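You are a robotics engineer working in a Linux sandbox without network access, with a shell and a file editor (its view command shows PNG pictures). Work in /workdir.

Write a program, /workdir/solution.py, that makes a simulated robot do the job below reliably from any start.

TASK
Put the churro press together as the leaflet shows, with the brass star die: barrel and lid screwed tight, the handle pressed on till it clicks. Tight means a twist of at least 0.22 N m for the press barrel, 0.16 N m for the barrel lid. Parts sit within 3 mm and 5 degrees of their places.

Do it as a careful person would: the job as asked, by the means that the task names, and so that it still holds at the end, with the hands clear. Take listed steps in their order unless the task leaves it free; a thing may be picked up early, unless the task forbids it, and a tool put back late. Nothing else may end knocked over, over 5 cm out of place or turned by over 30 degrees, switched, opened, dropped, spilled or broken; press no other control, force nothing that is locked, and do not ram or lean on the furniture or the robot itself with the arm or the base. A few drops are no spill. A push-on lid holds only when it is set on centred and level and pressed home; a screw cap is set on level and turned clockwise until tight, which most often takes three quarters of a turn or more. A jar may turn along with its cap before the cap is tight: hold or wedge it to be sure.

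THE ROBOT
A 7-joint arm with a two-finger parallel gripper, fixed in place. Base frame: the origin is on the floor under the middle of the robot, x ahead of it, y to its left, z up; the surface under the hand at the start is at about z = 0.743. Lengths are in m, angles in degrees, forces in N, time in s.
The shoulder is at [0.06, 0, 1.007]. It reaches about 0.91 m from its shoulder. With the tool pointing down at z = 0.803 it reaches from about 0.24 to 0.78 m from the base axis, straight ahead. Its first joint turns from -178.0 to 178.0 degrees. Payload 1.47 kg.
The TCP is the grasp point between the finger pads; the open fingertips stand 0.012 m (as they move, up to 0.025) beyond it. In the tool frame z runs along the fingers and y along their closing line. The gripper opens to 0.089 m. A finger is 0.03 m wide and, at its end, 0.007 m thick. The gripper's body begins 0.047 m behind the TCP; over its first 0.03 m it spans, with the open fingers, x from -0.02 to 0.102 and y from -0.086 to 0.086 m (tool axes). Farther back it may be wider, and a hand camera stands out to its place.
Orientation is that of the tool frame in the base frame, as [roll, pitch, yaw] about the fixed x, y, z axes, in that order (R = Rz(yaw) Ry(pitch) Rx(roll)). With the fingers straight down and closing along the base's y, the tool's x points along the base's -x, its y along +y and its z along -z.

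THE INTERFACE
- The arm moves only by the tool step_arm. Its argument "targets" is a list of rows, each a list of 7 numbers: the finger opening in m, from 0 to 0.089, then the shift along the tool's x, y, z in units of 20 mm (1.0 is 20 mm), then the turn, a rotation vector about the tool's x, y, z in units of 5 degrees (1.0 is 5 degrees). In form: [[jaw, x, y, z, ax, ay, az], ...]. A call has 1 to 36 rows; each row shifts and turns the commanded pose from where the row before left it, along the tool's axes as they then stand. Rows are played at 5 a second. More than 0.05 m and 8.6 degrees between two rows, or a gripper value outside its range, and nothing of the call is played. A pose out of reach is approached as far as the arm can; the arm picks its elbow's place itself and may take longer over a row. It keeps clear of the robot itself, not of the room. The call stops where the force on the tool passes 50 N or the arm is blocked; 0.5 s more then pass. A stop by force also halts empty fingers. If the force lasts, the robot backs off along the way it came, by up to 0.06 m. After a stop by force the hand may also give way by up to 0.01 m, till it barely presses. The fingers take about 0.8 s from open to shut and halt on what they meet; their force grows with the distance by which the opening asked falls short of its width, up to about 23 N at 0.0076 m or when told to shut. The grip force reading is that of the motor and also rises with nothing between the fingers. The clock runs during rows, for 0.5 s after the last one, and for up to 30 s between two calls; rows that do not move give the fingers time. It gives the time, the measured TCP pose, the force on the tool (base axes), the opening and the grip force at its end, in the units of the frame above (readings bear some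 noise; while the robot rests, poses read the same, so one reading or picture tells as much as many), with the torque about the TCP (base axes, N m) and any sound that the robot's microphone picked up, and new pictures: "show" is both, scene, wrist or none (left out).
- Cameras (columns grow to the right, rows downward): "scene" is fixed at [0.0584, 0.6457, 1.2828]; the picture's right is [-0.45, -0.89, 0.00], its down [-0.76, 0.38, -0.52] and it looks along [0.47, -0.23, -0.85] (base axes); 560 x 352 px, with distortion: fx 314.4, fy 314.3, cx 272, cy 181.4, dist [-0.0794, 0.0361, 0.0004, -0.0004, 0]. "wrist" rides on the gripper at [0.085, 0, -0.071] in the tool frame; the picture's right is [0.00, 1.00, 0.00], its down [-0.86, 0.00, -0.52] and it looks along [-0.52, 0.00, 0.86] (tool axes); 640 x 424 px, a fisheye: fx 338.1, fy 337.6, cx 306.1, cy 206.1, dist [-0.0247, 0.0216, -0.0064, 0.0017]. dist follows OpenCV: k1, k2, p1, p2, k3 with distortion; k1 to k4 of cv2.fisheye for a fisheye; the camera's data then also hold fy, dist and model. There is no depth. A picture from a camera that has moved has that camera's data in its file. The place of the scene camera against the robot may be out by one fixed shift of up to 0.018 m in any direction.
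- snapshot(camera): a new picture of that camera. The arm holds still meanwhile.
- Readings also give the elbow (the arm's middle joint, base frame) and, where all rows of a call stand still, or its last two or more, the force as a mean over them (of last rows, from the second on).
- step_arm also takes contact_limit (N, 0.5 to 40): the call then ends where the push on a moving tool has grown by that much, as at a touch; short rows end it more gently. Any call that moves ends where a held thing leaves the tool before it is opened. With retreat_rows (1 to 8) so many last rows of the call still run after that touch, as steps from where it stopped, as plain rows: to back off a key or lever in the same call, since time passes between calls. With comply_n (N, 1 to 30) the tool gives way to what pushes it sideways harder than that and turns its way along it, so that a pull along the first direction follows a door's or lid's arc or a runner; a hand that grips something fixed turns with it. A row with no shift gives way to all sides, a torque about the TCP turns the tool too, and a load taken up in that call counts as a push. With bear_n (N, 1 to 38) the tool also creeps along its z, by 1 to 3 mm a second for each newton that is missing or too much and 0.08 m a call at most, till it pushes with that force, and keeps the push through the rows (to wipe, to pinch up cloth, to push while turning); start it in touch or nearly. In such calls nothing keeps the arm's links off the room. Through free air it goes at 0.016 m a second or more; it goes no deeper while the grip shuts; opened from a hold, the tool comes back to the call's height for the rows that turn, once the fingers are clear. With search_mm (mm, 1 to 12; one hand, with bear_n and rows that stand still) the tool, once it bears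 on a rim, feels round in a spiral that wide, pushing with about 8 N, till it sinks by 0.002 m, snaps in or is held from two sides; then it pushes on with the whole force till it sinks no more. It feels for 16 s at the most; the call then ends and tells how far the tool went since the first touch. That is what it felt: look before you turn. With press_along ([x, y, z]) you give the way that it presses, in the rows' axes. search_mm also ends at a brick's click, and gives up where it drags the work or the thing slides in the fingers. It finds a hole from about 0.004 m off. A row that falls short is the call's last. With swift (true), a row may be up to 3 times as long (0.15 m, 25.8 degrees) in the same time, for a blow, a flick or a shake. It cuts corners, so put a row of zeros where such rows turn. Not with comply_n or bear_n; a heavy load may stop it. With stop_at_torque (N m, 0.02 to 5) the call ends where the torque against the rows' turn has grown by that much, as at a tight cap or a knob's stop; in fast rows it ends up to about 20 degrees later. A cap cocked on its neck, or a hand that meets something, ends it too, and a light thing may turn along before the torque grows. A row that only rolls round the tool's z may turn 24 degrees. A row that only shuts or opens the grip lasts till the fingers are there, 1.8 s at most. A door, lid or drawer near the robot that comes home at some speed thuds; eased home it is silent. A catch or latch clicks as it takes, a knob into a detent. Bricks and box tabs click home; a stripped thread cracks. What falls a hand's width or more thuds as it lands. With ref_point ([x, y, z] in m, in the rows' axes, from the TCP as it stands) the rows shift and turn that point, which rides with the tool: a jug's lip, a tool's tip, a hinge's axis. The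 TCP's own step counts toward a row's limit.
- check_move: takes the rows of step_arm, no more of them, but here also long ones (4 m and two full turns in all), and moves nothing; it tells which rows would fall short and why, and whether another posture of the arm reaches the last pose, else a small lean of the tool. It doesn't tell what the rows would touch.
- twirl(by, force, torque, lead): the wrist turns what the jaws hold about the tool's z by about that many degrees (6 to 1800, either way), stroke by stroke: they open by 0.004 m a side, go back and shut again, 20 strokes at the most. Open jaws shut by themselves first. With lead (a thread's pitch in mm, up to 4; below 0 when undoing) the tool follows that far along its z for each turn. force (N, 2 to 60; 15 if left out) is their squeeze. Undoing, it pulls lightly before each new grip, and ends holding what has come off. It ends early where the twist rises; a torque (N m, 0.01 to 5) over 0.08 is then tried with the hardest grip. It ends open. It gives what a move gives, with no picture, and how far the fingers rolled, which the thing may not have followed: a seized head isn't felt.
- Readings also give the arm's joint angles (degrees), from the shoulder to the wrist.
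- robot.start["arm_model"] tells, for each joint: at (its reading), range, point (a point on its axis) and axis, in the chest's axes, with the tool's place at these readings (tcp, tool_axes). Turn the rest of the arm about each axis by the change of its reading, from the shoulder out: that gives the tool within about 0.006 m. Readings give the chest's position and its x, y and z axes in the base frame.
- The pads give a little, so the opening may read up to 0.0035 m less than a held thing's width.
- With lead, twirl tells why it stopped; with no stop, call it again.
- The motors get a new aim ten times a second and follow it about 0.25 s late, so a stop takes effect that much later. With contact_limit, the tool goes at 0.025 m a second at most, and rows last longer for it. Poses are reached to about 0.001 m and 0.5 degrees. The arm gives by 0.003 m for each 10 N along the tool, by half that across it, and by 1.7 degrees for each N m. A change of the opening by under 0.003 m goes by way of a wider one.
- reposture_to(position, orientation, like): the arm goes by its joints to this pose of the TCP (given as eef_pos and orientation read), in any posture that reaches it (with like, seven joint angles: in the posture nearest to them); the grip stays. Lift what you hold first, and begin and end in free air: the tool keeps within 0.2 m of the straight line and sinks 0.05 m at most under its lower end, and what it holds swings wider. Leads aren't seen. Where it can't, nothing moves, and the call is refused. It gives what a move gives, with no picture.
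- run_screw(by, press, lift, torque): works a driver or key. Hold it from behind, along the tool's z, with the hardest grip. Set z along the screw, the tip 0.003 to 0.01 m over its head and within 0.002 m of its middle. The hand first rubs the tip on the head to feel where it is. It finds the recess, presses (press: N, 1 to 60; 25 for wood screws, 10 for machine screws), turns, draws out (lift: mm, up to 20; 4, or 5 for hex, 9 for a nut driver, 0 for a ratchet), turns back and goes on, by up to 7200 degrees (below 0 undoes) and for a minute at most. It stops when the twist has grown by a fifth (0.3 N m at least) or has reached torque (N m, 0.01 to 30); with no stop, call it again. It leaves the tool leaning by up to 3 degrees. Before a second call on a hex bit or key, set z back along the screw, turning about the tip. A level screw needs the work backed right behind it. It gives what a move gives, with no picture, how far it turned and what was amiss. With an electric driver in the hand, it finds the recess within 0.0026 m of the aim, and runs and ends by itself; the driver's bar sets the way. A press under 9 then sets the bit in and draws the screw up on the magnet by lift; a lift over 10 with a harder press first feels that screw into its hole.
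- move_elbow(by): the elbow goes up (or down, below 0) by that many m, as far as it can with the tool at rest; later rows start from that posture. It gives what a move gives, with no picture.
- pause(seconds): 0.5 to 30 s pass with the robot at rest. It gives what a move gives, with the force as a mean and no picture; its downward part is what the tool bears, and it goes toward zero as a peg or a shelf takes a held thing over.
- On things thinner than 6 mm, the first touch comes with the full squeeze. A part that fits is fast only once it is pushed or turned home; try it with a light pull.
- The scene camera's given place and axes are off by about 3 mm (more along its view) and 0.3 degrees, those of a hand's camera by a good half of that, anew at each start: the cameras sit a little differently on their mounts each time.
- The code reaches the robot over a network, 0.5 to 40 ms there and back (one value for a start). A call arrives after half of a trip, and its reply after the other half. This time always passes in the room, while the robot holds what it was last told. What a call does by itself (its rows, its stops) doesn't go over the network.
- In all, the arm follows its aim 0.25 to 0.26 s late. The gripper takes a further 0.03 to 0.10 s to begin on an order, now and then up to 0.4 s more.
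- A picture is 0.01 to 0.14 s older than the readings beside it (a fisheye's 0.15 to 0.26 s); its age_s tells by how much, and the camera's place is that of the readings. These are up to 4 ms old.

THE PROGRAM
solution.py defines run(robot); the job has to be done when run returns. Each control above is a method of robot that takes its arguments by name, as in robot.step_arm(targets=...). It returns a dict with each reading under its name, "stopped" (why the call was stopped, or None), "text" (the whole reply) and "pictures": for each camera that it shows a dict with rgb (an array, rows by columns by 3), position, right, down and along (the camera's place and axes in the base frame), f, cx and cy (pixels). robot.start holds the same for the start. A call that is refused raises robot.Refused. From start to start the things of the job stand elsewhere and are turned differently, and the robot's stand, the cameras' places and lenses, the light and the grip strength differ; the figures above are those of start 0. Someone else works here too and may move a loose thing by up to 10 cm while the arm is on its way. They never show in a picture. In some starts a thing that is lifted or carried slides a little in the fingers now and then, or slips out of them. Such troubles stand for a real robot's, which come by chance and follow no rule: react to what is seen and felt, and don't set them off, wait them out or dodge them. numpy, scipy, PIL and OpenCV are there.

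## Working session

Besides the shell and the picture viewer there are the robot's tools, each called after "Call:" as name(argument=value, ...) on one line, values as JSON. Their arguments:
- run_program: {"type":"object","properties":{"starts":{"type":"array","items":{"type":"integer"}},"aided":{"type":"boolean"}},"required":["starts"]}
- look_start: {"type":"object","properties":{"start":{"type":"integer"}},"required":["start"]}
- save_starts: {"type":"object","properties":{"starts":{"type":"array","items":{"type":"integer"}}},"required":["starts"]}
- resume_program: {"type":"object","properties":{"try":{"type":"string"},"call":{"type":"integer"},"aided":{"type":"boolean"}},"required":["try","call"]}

Start 0 reads:
time: 0.0
eef_pos: [0.2479, 0.3769, 1.0022]
orientation: [180.0, 0.0, 180.0]
wrist_force: [-0.5, 0.4, 0.6]
ft_torque: [0.03, 0.0, 0.02]
width: 0.089
gripper_force: 0.1
joint angles: [62.6, -10.5, 0.9, 122.3, 0.2, 68.1, -116.6]
elbow: [0.0582, 0.0006, 1.3067]
chest position: [0.0002, 0.0, 1.0072]
chest axes: [[1.0, 0.0, 0.0], [0.0, 1.0, 0.0], [0.0, 0.0, 1.0]]
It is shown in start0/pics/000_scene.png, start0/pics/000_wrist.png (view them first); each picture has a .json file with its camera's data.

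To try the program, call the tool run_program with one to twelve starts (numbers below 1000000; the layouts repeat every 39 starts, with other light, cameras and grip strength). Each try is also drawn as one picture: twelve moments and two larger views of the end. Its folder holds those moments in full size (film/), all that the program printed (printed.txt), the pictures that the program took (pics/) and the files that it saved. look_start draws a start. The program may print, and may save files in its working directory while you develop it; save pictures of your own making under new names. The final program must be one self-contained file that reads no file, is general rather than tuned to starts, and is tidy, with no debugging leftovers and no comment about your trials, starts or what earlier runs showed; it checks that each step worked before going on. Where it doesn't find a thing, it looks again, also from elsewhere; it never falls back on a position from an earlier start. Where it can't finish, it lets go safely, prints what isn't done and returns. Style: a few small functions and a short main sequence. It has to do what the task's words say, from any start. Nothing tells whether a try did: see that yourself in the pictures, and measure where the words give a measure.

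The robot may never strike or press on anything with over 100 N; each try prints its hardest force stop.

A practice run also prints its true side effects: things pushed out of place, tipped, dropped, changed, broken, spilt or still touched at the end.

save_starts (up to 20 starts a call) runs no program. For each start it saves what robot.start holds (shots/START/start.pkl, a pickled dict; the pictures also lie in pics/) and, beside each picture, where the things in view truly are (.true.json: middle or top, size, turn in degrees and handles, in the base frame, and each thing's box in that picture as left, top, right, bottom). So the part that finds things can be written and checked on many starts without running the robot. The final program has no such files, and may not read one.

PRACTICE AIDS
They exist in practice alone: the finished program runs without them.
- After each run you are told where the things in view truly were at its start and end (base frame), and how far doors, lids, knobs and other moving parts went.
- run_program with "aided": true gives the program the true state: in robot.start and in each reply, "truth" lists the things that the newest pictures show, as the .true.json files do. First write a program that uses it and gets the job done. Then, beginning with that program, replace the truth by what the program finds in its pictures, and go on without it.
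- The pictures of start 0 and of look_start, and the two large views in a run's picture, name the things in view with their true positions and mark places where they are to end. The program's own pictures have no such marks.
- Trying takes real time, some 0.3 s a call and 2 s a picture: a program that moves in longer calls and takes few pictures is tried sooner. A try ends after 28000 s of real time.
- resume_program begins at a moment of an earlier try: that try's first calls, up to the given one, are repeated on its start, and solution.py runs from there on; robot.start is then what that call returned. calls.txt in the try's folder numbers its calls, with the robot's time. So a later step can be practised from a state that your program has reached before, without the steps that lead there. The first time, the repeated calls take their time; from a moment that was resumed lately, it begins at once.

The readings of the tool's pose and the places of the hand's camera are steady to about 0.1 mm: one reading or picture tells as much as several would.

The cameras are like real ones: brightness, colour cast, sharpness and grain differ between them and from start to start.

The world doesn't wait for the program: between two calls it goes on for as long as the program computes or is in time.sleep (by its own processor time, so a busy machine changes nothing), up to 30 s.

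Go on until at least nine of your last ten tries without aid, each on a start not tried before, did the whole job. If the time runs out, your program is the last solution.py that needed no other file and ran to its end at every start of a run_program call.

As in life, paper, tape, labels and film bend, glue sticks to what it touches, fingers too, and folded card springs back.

```bash
cd /workdir; ls -laR . | head -50; cat start0/pics/*.json; python3 -c "import cv2, scipy, numpy; print(cv2.__version__, scipy.__version__, numpy.__version__)"; nproc; free -g
```

```text
.:
total 16
drwxr-xr-x  4 agent agent 4096 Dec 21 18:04 .
drwxr-xr-x 22 root  root  4096 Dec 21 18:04 ..
drwxr-xr-x  2 agent agent 4096 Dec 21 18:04 pics
drwxr-xr-x  3 agent agent 4096 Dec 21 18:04 start0

./pics:
total 8
drwxr-xr-x 2 agent agent 4096 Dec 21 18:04 .
drwxr-xr-x 4 agent agent 4096 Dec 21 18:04 ..

./start0:
total 12
drwxr-xr-x 3 agent agent 4096 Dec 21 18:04 .
drwxr-xr-x 4 agent agent 4096 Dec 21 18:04 ..
drwxr-xr-x 2 agent agent 4096 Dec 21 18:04 pics

./start0/pics:
total 652
drwxr-xr-x 2 agent agent   4096 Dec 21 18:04 .
drwxr-xr-x 3 agent agent   4096 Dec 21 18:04 ..
-rw-r--r-- 1 agent agent    278 Jan  1  1970 000_scene.json
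-rw-r--r-- 1 agent agent 285857 Jan  1  1970 000_scene.png
-rw-r--r-- 1 agent agent    271 Jan  1  1970 000_wrist.json
-rw-r--r-- 1 agent agent 361500 Jan  1  1970 000_wrist.png
{"position": [0.0584, 0.6457, 1.2828], "right": [-0.4483, -0.8939, 0.0], "down": [-0.7624, 0.3824, -0.5221], "along": [0.4667, -0.2341, -0.8529], "f": 314.4, "cx": 272.0, "cy": 181.4, "fy": 314.3, "dist": [-0.0794, 0.0361, 0.0004, -0.0004, 0], "model": "radial", "age_s": 0.045}{"position": [0.1639, 0.3775, 1.0726], "right": [-0.0, 1.0, -0.0005], "down": [0.8562, 0.0002, 0.5165], "along": [0.5165, -0.0003, -0.8562], "f": 338.1, "cx": 306.1, "cy": 206.1, "fy": 337.6, "dist": [-0.0247, 0.0216, -0.0064, 0.0017], "model": "fisheye", "age_s": 0.246}4.12.0 1.16.1 2.3.5
2
               total        used        free      shared  buff/cache   available
Mem:               3           0           3           0           0           3
Swap:              0           0           0
```

View /workdir/start0/pics/000_scene.png

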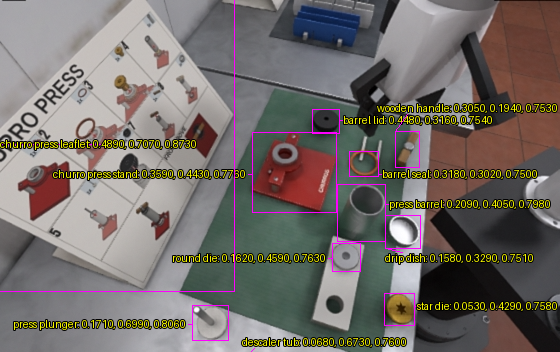

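View /workdir/start0/pics/000_wrist.png

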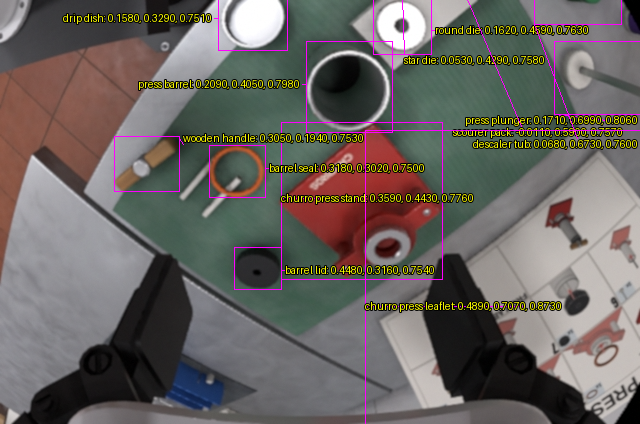

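Call:
save_starts(starts=[0,1,2,3,4,5,6,7,8,9,10,11,12,13,14,15,16,17,18,19])

```text
shots/0: start.pkl, pics/000_scene.true.json, pics/000_wrist.true.json
shots/1: start.pkl, pics/000_scene.true.json, pics/000_wrist.true.json
shots/2: start.pkl, pics/000_scene.true.json, pics/000_wrist.true.json
shots/3: start.pkl, pics/000_scene.true.json, pics/000_wrist.true.json
shots/4: start.pkl, pics/000_scene.true.json, pics/000_wrist.true.json
shots/5: start.pkl, pics/000_scene.true.json, pics/000_wrist.true.json
shots/6: start.pkl, pics/000_scene.true.json, pics/000_wrist.true.json
shots/7: start.pkl, pics/000_scene.true.json, pics/000_wrist.true.json
shots/8: start.pkl, pics/000_scene.true.json, pics/000_wrist.true.json
shots/9: start.pkl, pics/000_scene.true.json, pics/000_wrist.true.json
shots/10: start.pkl, pics/000_scene.true.json, pics/000_wrist.true.json
shots/11: start.pkl, pics/000_scene.true.json, pics/000_wrist.true.json
shots/12: start.pkl, pics/000_scene.true.json, pics/000_wrist.true.json
shots/13: start.pkl, pics/000_scene.true.json, pics/000_wrist.true.json
shots/14: start.pkl, pics/000_scene.true.json, pics/000_wrist.true.json
shots/15: start.pkl, pics/000_scene.true.json, pics/000_wrist.true.json
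shots/16: start.pkl, pics/000_scene.true.json, pics/000_wrist.true.json
shots/17: start.pkl, pics/000_scene.true.json, pics/000_wrist.true.json
shots/18: start.pkl, pics/000_scene.true.json, pics/000_wrist.true.json
shots/19: start.pkl, pics/000_scene.true.json, pics/000_wrist.true.json
```

Call:
look_start(start=1)

```text
time: 0.0
eef_pos: [0.2223, 0.3994, 1.0186]
orientation: [-180.0, 0.0, -180.0]
wrist_force: [0.5, 0.3, -0.3]
ft_torque: [0.01, -0.02, -0.03]
width: 0.0887
gripper_force: 0.0
joint angles: [66.9, -8.9, 0.9, 118.1, 0.1, 70.8, -112.2]
elbow: [0.0622, 0.0043, 1.3049]
chest position: [-0.0001, -0.0, 1.0071]
chest axes: [[1.0, 0.0, 0.0], [0.0, 1.0, 0.0], [0.0, 0.0, 1.0]]
pictures: runs/002_start1/pics/000_scene.png, runs/002_start1/pics/000_wrist.png
```

```bash
cd /workdir; ls -R shots/0 runs; cat shots/0/pics/000_scene.true.json; echo; cat shots/0/pics/000_wrist.true.json; python3 -c "
import pickle
d=pickle.load(open('shots/0/start.pkl','rb'))
for k,v in d.items():
    if k=='pictures':
        for c,p in v.items():
            print(c,{a:(b if a!='rgb' else b.shape) for a,b in p.items()})
    else: print(k,v)
"
```

```text
runs:
002_start1

runs/002_start1:
pics

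runs/002_start1/pics:
000_scene.json
000_scene.png
000_wrist.json
000_wrist.png

shots/0:
pics
start.pkl

shots/0/pics:
000_scene.json
000_scene.png
000_scene.true.json
000_wrist.json
000_wrist.png
000_wrist.true.json
{"time_s": 0.0, "things": [{"name": "churro press stand", "centre": [0.359, 0.443, 0.776], "size": [0.136, 0.14, 0.066], "yaw": -46.0, "tilt": 0, "foot_top_z": [0.743, 0.809], "box": [252, 132, 336, 212]}, {"name": "barrel seal", "centre": [0.318, 0.302, 0.75], "size": [0.059, 0.059, 0.004], "yaw": -54.0, "tilt": 10, "foot_top_z": [0.742, 0.759], "box": [349, 151, 378, 176]}, {"name": "star die", "centre": [0.053, 0.429, 0.758], "size": [0.046, 0.046, 0.032], "yaw": 117.0, "tilt": 11, "foot_top_z": [0.737, 0.779], "box": [384, 293, 414, 325]}, {"name": "press plunger", "centre": [0.171, 0.699, 0.806], "size": [0.048, 0.048, 0.132], "yaw": -155.0, "tilt": 0, "foot_top_z": [0.74, 0.872], "box": [192, 305, 228, 340]}, {"name": "drip dish", "centre": [0.158, 0.329, 0.751], "size": [0.058, 0.058, 0.017], "yaw": -65.0, "tilt": 5, "foot_top_z": [0.739, 0.763], "box": [385, 215, 420, 248]}, {"name": "press barrel", "centre": [0.209, 0.405, 0.798], "size": [0.056, 0.056, 0.11], "yaw": -139.0, "tilt": 0, "foot_top_z": [0.743, 0.853], "box": [337, 184, 385, 241]}, {"name": "barrel lid", "centre": [0.448, 0.316, 0.754], "size": [0.058, 0.058, 0.023], "yaw": 5.0, "tilt": 0, "foot_top_z": [0.743, 0.766], "box": [312, 109, 339, 133]}, {"name": "wooden handle", "centre": [0.305, 0.194, 0.753], "size": [0.096, 0.022, 0.021], "yaw": 121.0, "tilt": 0, "foot_top_z": [0.743, 0.764], "box": [395, 131, 419, 167]}, {"name": "round die", "centre": [0.162, 0.459, 0.763], "size": [0.046, 0.046, 0.032], "yaw": -45.0, "tilt": 0, "foot_top_z": [0.747, 0.779], "box": [332, 243, 360, 271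]}, {"name": "scourer pack", "centre": [-0.011, 0.59, 0.757], "size": [0.085, 0.052, 0.034], "yaw": 48.0, "tilt": 0, "foot_top_z": [0.74, 0.774]}, {"name": "descaler tub", "centre": [0.068, 0.673, 0.76], "size": [0.05, 0.05, 0.041], "yaw": -39.0, "tilt": 0, "foot_top_z": [0.74, 0.781], "box": [242, 361, 266, 367]}, {"name": "churro press leaflet", "centre": [0.489, 0.707, 0.873], "size": [0.42, 0.193, 0.265], "yaw": -44.0, "tilt": 0, "foot_top_z": [0.74, 1.005], "box": [-19, -3, 234, 291]}]}
{"time_s": 0.0, "things": [{"name": "churro press stand", "centre": [0.359, 0.443, 0.776], "size": [0.136, 0.14, 0.066], "yaw": -46.0, "tilt": 0, "foot_top_z": [0.743, 0.809], "box": [281, 122, 442, 279]}, {"name": "barrel seal", "centre": [0.318, 0.302, 0.75], "size": [0.059, 0.059, 0.004], "yaw": -54.0, "tilt": 10, "foot_top_z": [0.742, 0.759], "box": [209, 145, 265, 197]}, {"name": "star die", "centre": [0.053, 0.429, 0.758], "size": [0.046, 0.046, 0.032], "yaw": 117.0, "tilt": 11, "foot_top_z": [0.737, 0.779], "box": [337, -115, 400, -65]}, {"name": "press plunger", "centre": [0.171, 0.699, 0.806], "size": [0.048, 0.048, 0.132], "yaw": -155.0, "tilt": 0, "foot_top_z": [0.74, 0.872], "box": [554, 41, 660, 114]}, {"name": "drip dish", "centre": [0.158, 0.329, 0.751], "size": [0.058, 0.058, 0.017], "yaw": -65.0, "tilt": 5, "foot_top_z": [0.739, 0.763], "box": [218, -13, 287, 50]}, {"name": "press barrel", "centre": [0.209, 0.405, 0.798], "size": [0.056, 0.056, 0.11], "yaw": -139.0, "tilt": 0, "foot_top_z": [0.743, 0.853], "box": [306, 41, 392, 132]}, {"name": "barrel lid", "centre": [0.448, 0.316, 0.754], "size": [0.058, 0.058, 0.023], "yaw": 5.0, "tilt": 0, "foot_top_z": [0.743, 0.766], "box": [234, 247, 281, 289]}, {"name": "wooden handle", "centre": [0.305, 0.194, 0.753], "size":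 [0.096, 0.022, 0.021], "yaw": 121.0, "tilt": 0, "foot_top_z": [0.743, 0.764], "box": [114, 136, 179, 191]}, {"name": "round die", "centre": [0.162, 0.459, 0.763], "size": [0.046, 0.046, 0.032], "yaw": -45.0, "tilt": 0, "foot_top_z": [0.747, 0.779], "box": [373, -2, 431, 54]}, {"name": "scourer pack", "centre": [-0.011, 0.59, 0.757], "size": [0.085, 0.052, 0.034], "yaw": 48.0, "tilt": 0, "foot_top_z": [0.74, 0.774], "box": [453, -156, 590, -34]}, {"name": "descaler tub", "centre": [0.068, 0.673, 0.76], "size": [0.05, 0.05, 0.041], "yaw": -39.0, "tilt": 0, "foot_top_z": [0.74, 0.781], "box": [534, -65, 621, 24]}, {"name": "churro press leaflet", "centre": [0.489, 0.707, 0.873], "size": [0.42, 0.193, 0.265], "yaw": -44.0, "tilt": 0, "foot_top_z": [0.74, 1.005], "box": [365, 130, 686, 482]}]}stopped None
text time: 0.0
eef_pos: [0.2479, 0.3769, 1.0022]
orientation: [180.0, 0.0, 180.0]
wrist_force: [-0.5, 0.4, 0.6]
ft_torque: [0.03, 0.0, 0.02]
width: 0.089
gripper_force: 0.1
joint angles: [62.6, -10.5, 0.9, 122.3, 0.2, 68.1, -116.6]
elbow: [0.0582, 0.0006, 1.3067]
chest position: [0.0002, 0.0, 1.0072]
chest axes: [[1.0, 0.0, 0.0], [0.0, 1.0, 0.0], [0.0, 0.0, 1.0]]
time 0.0
eef_pos [0.2479, 0.3769, 1.0022]
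orientation [180.0, 0.0, 180.0]
wrist_force [-0.5, 0.4, 0.6]
ft_torque [0.03, 0.0, 0.02]
width 0.089
gripper_force 0.1
joint angles [62.6, -10.5, 0.9, 122.3, 0.2, 68.1, -116.6]
elbow [0.0582, 0.0006, 1.3067]
chest position [0.0002, 0.0, 1.0072]
chest axes [[1.0, 0.0, 0.0], [0.0, 1.0, 0.0], [0.0, 0.0, 1.0]]
scene {'position': array([0.0584, 0.6457, 1.2828]), 'right': array([-0.4483, -0.8939,  0.    ]), 'down': array([-0.7624,  0.3824, -0.5221]), 'along': array([ 0.4667, -0.2341, -0.8529]), 'f': 314.4, 'cx': 272.0, 'cy': 181.4, 'fy': 314.3, 'dist': array([-0.0794,  0.0361,  0.0004, -0.0004,  0.    ]), 'model': 'radial', 'age_s': 0.045, 'rgb': (352, 560, 3)}
wrist {'position': array([0.1639, 0.3775, 1.0726]), 'right': array([-0.e+00,  1.e+00, -5.e-04]), 'down': array([8.562e-01, 2.000e-04, 5.165e-01]), 'along': array([ 5.165e-01, -3.000e-04, -8.562e-01]), 'f': 338.1, 'cx': 306.1, 'cy': 206.1, 'fy': 337.6, 'dist': array([-0.0247,  0.0216, -0.0064,  0.0017]), 'model': 'fisheye', 'age_s': 0.246, 'rgb': (424, 640, 3)}
arm_model {'at': [62.56, -10.45, 0.86, 122.3, 0.17, 68.15, -116.64], 'range': [[-175.0, 175.0], [-116.0, 118.0], [-175.0, 175.0], [-3.0, 181.0], [-175.0, 175.0], [-95.0, 178.0], [-175.0, 175.0]], 'point': [[0.06, 0.0, 0.0], [0.06, 0.0, 0.0], [0.0355, -0.0472, 0.2881], [0.0586, -0.001, 0.2977], [0.2139, 0.309, 0.2421], [0.2139, 0.309, 0.2421], [0.248, 0.3769, 0.1451]], 'axis': [[0.0, 0.0, 1.0], [-0.8875, 0.4608, 0.0], [-0.0836, -0.161, 0.9834], [-0.8942, 0.4476, -0.0027], [0.4163, 0.8296, -0.3722], [-0.8938, 0.4486, 0.0], [0.0, 0.0, -1.0]], 'slides': [False, False, False, False, False, False, False], 'tcp': [0.248, 0.3769, -0.0047], 'tool_axes': [[-1.0, 0.0001, 0.0], [0.0001, 1.0, 0.0], [0.0, 0.0, -1.0]]}
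```

View /workdir/runs/002_start1/pics/000_scene.png

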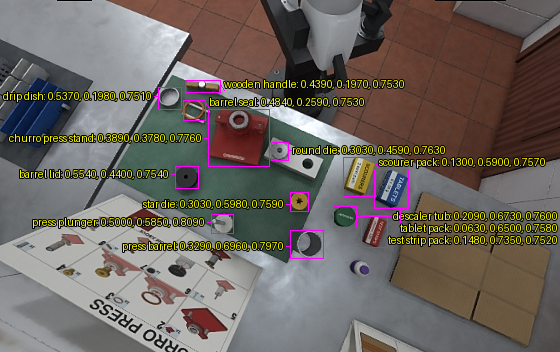

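```bash
cd /workdir; mkdir -p tmp; cat > tmp/montage.py <<'E'
import sys,cv2,numpy as np
def montage(files,out,cols,scale=1.0,labels=None):
    ims=[cv2.imread(f) if isinstance(f,str) else f for f in files]
    h=max(i.shape[0] for i in ims);w=max(i.shape[1] for i in ims)
    rows=(len(ims)+cols-1)//cols
    M=np.zeros((rows*h,cols*w,3),np.uint8)
    for k,i in enumerate(ims):
        i=i.copy()
        if labels: cv2.putText(i,str(labels[k]),(4,18),0,0.6,(0,255,255),2)
        M[k//cols*h:k//cols*h+i.shape[0],k%cols*w:k%cols*w+i.shape[1]]=i
    if scale!=1: M=cv2.resize(M,None,fx=scale,fy=scale,interpolation=cv2.INTER_AREA if scale<1 else cv2.INTER_CUBIC)
    cv2.imwrite(out,M)
E
python3 -c "
import sys;sys.path.insert(0,'tmp')
from montage import *
montage([f'shots/{i}/pics/000_scene.png' for i in range(12)],'tmp/m1.png',3,labels=range(12))
montage([f'shots/{i}/pics/000_wrist.png' for i in range(9)],'tmp/m2.png',3,labels=range(9))
"
```

```text
(no output)
```

View /workdir/tmp/m1.png

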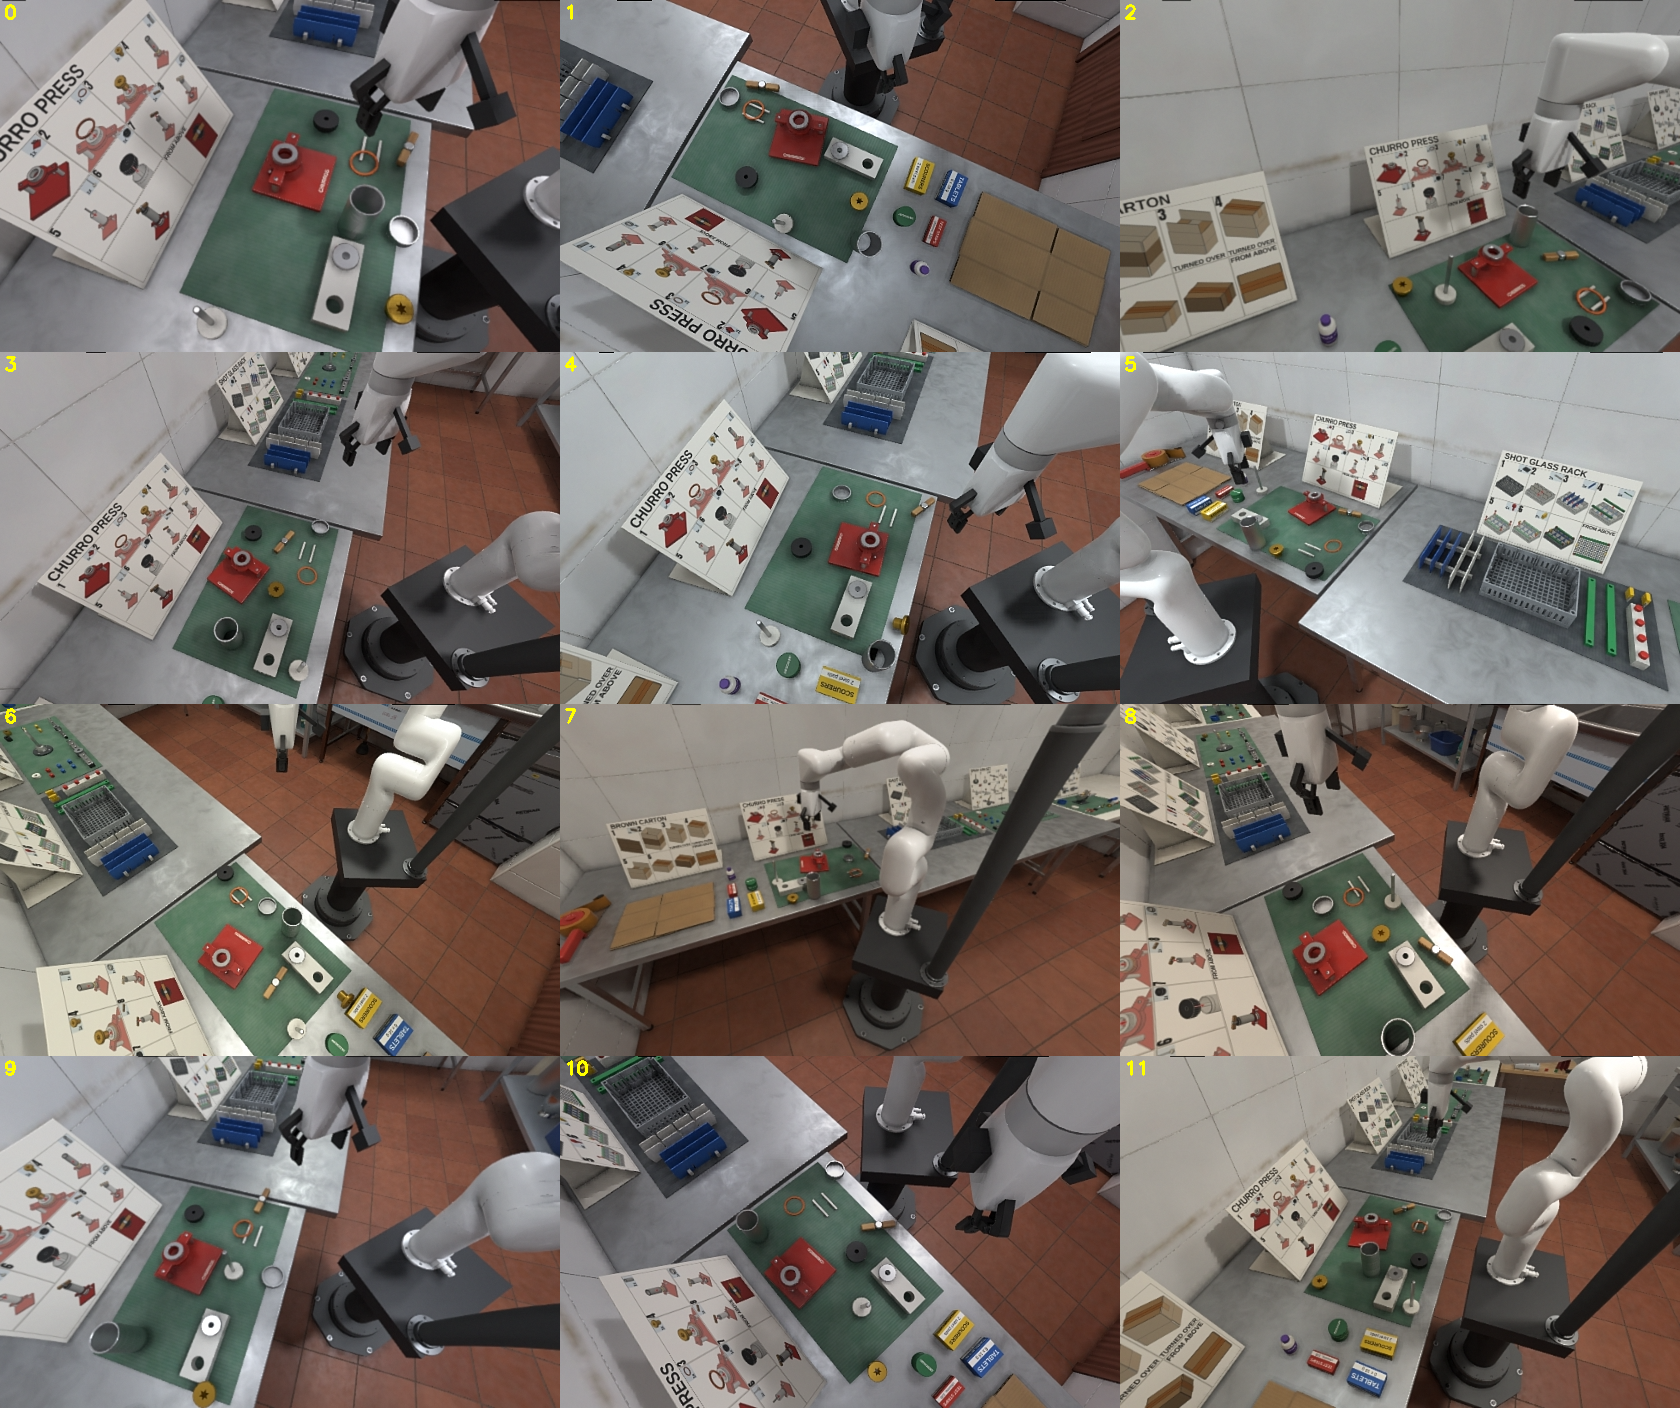

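View /workdir/tmp/m2.png

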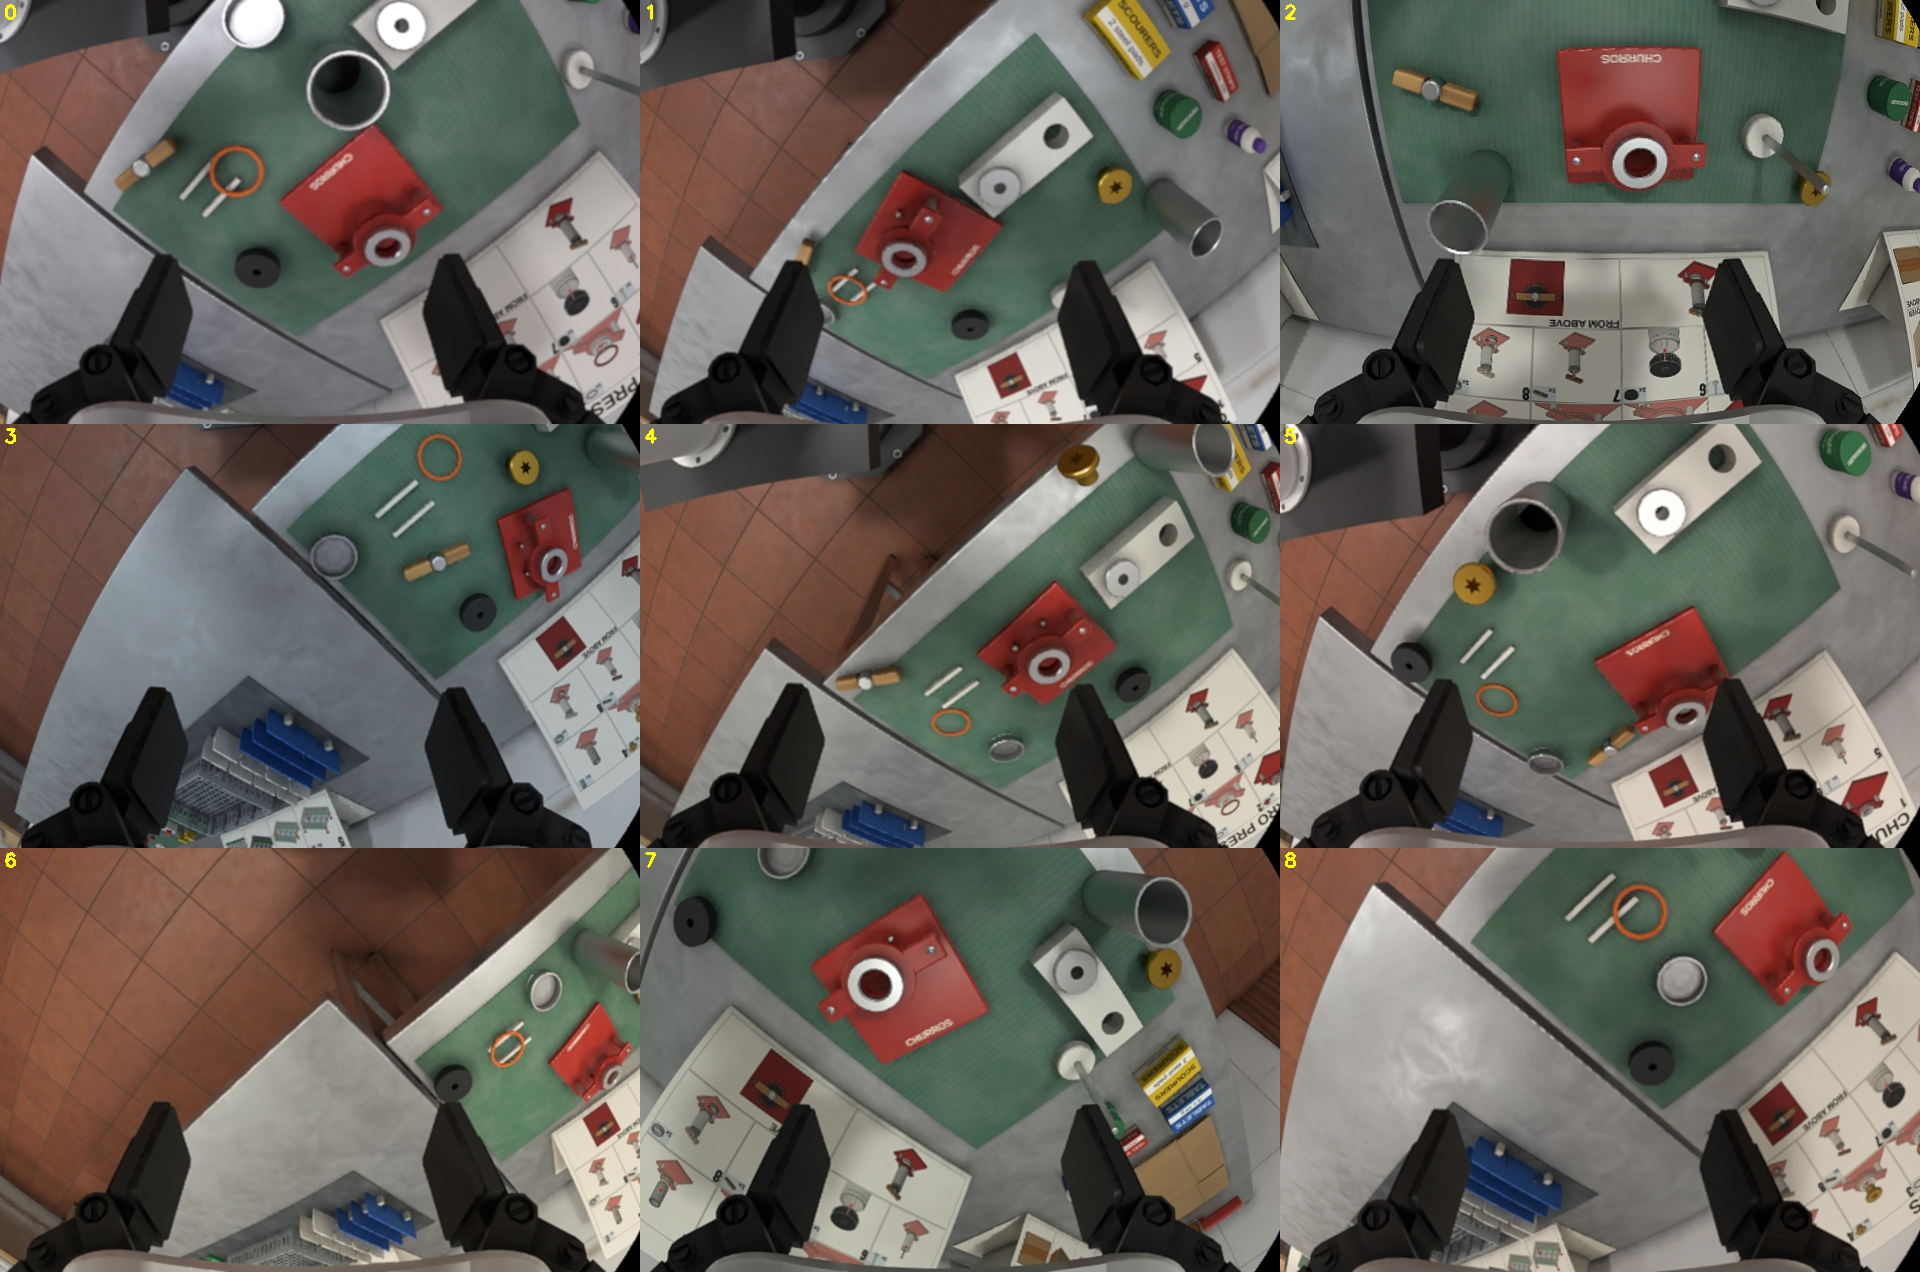

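Call:
save_starts(starts=[20,21,22,23,24,25,26,27,28,29,30,31,32,33,34,35,36,37,38])

```text
shots/20: start.pkl, pics/000_scene.true.json, pics/000_wrist.true.json
shots/21: start.pkl, pics/000_scene.true.json, pics/000_wrist.true.json
shots/22: start.pkl, pics/000_scene.true.json, pics/000_wrist.true.json
shots/23: start.pkl, pics/000_scene.true.json, pics/000_wrist.true.json
shots/24: start.pkl, pics/000_scene.true.json, pics/000_wrist.true.json
shots/25: start.pkl, pics/000_scene.true.json, pics/000_wrist.true.json
shots/26: start.pkl, pics/000_scene.true.json, pics/000_wrist.true.json
shots/27: start.pkl, pics/000_scene.true.json, pics/000_wrist.true.json
shots/28: start.pkl, pics/000_scene.true.json, pics/000_wrist.true.json
shots/29: start.pkl, pics/000_scene.true.json, pics/000_wrist.true.json
shots/30: start.pkl, pics/000_scene.true.json, pics/000_wrist.true.json
shots/31: start.pkl, pics/000_scene.true.json, pics/000_wrist.true.json
shots/32: start.pkl, pics/000_scene.true.json, pics/000_wrist.true.json
shots/33: start.pkl, pics/000_scene.true.json, pics/000_wrist.true.json
shots/34: start.pkl, pics/000_scene.true.json, pics/000_wrist.true.json
shots/35: start.pkl, pics/000_scene.true.json, pics/000_wrist.true.json
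shots/36: start.pkl, pics/000_scene.true.json, pics/000_wrist.true.json
shots/37: start.pkl, pics/000_scene.true.json, pics/000_wrist.true.json
shots/38: start.pkl, pics/000_scene.true.json, pics/000_wrist.true.json
```

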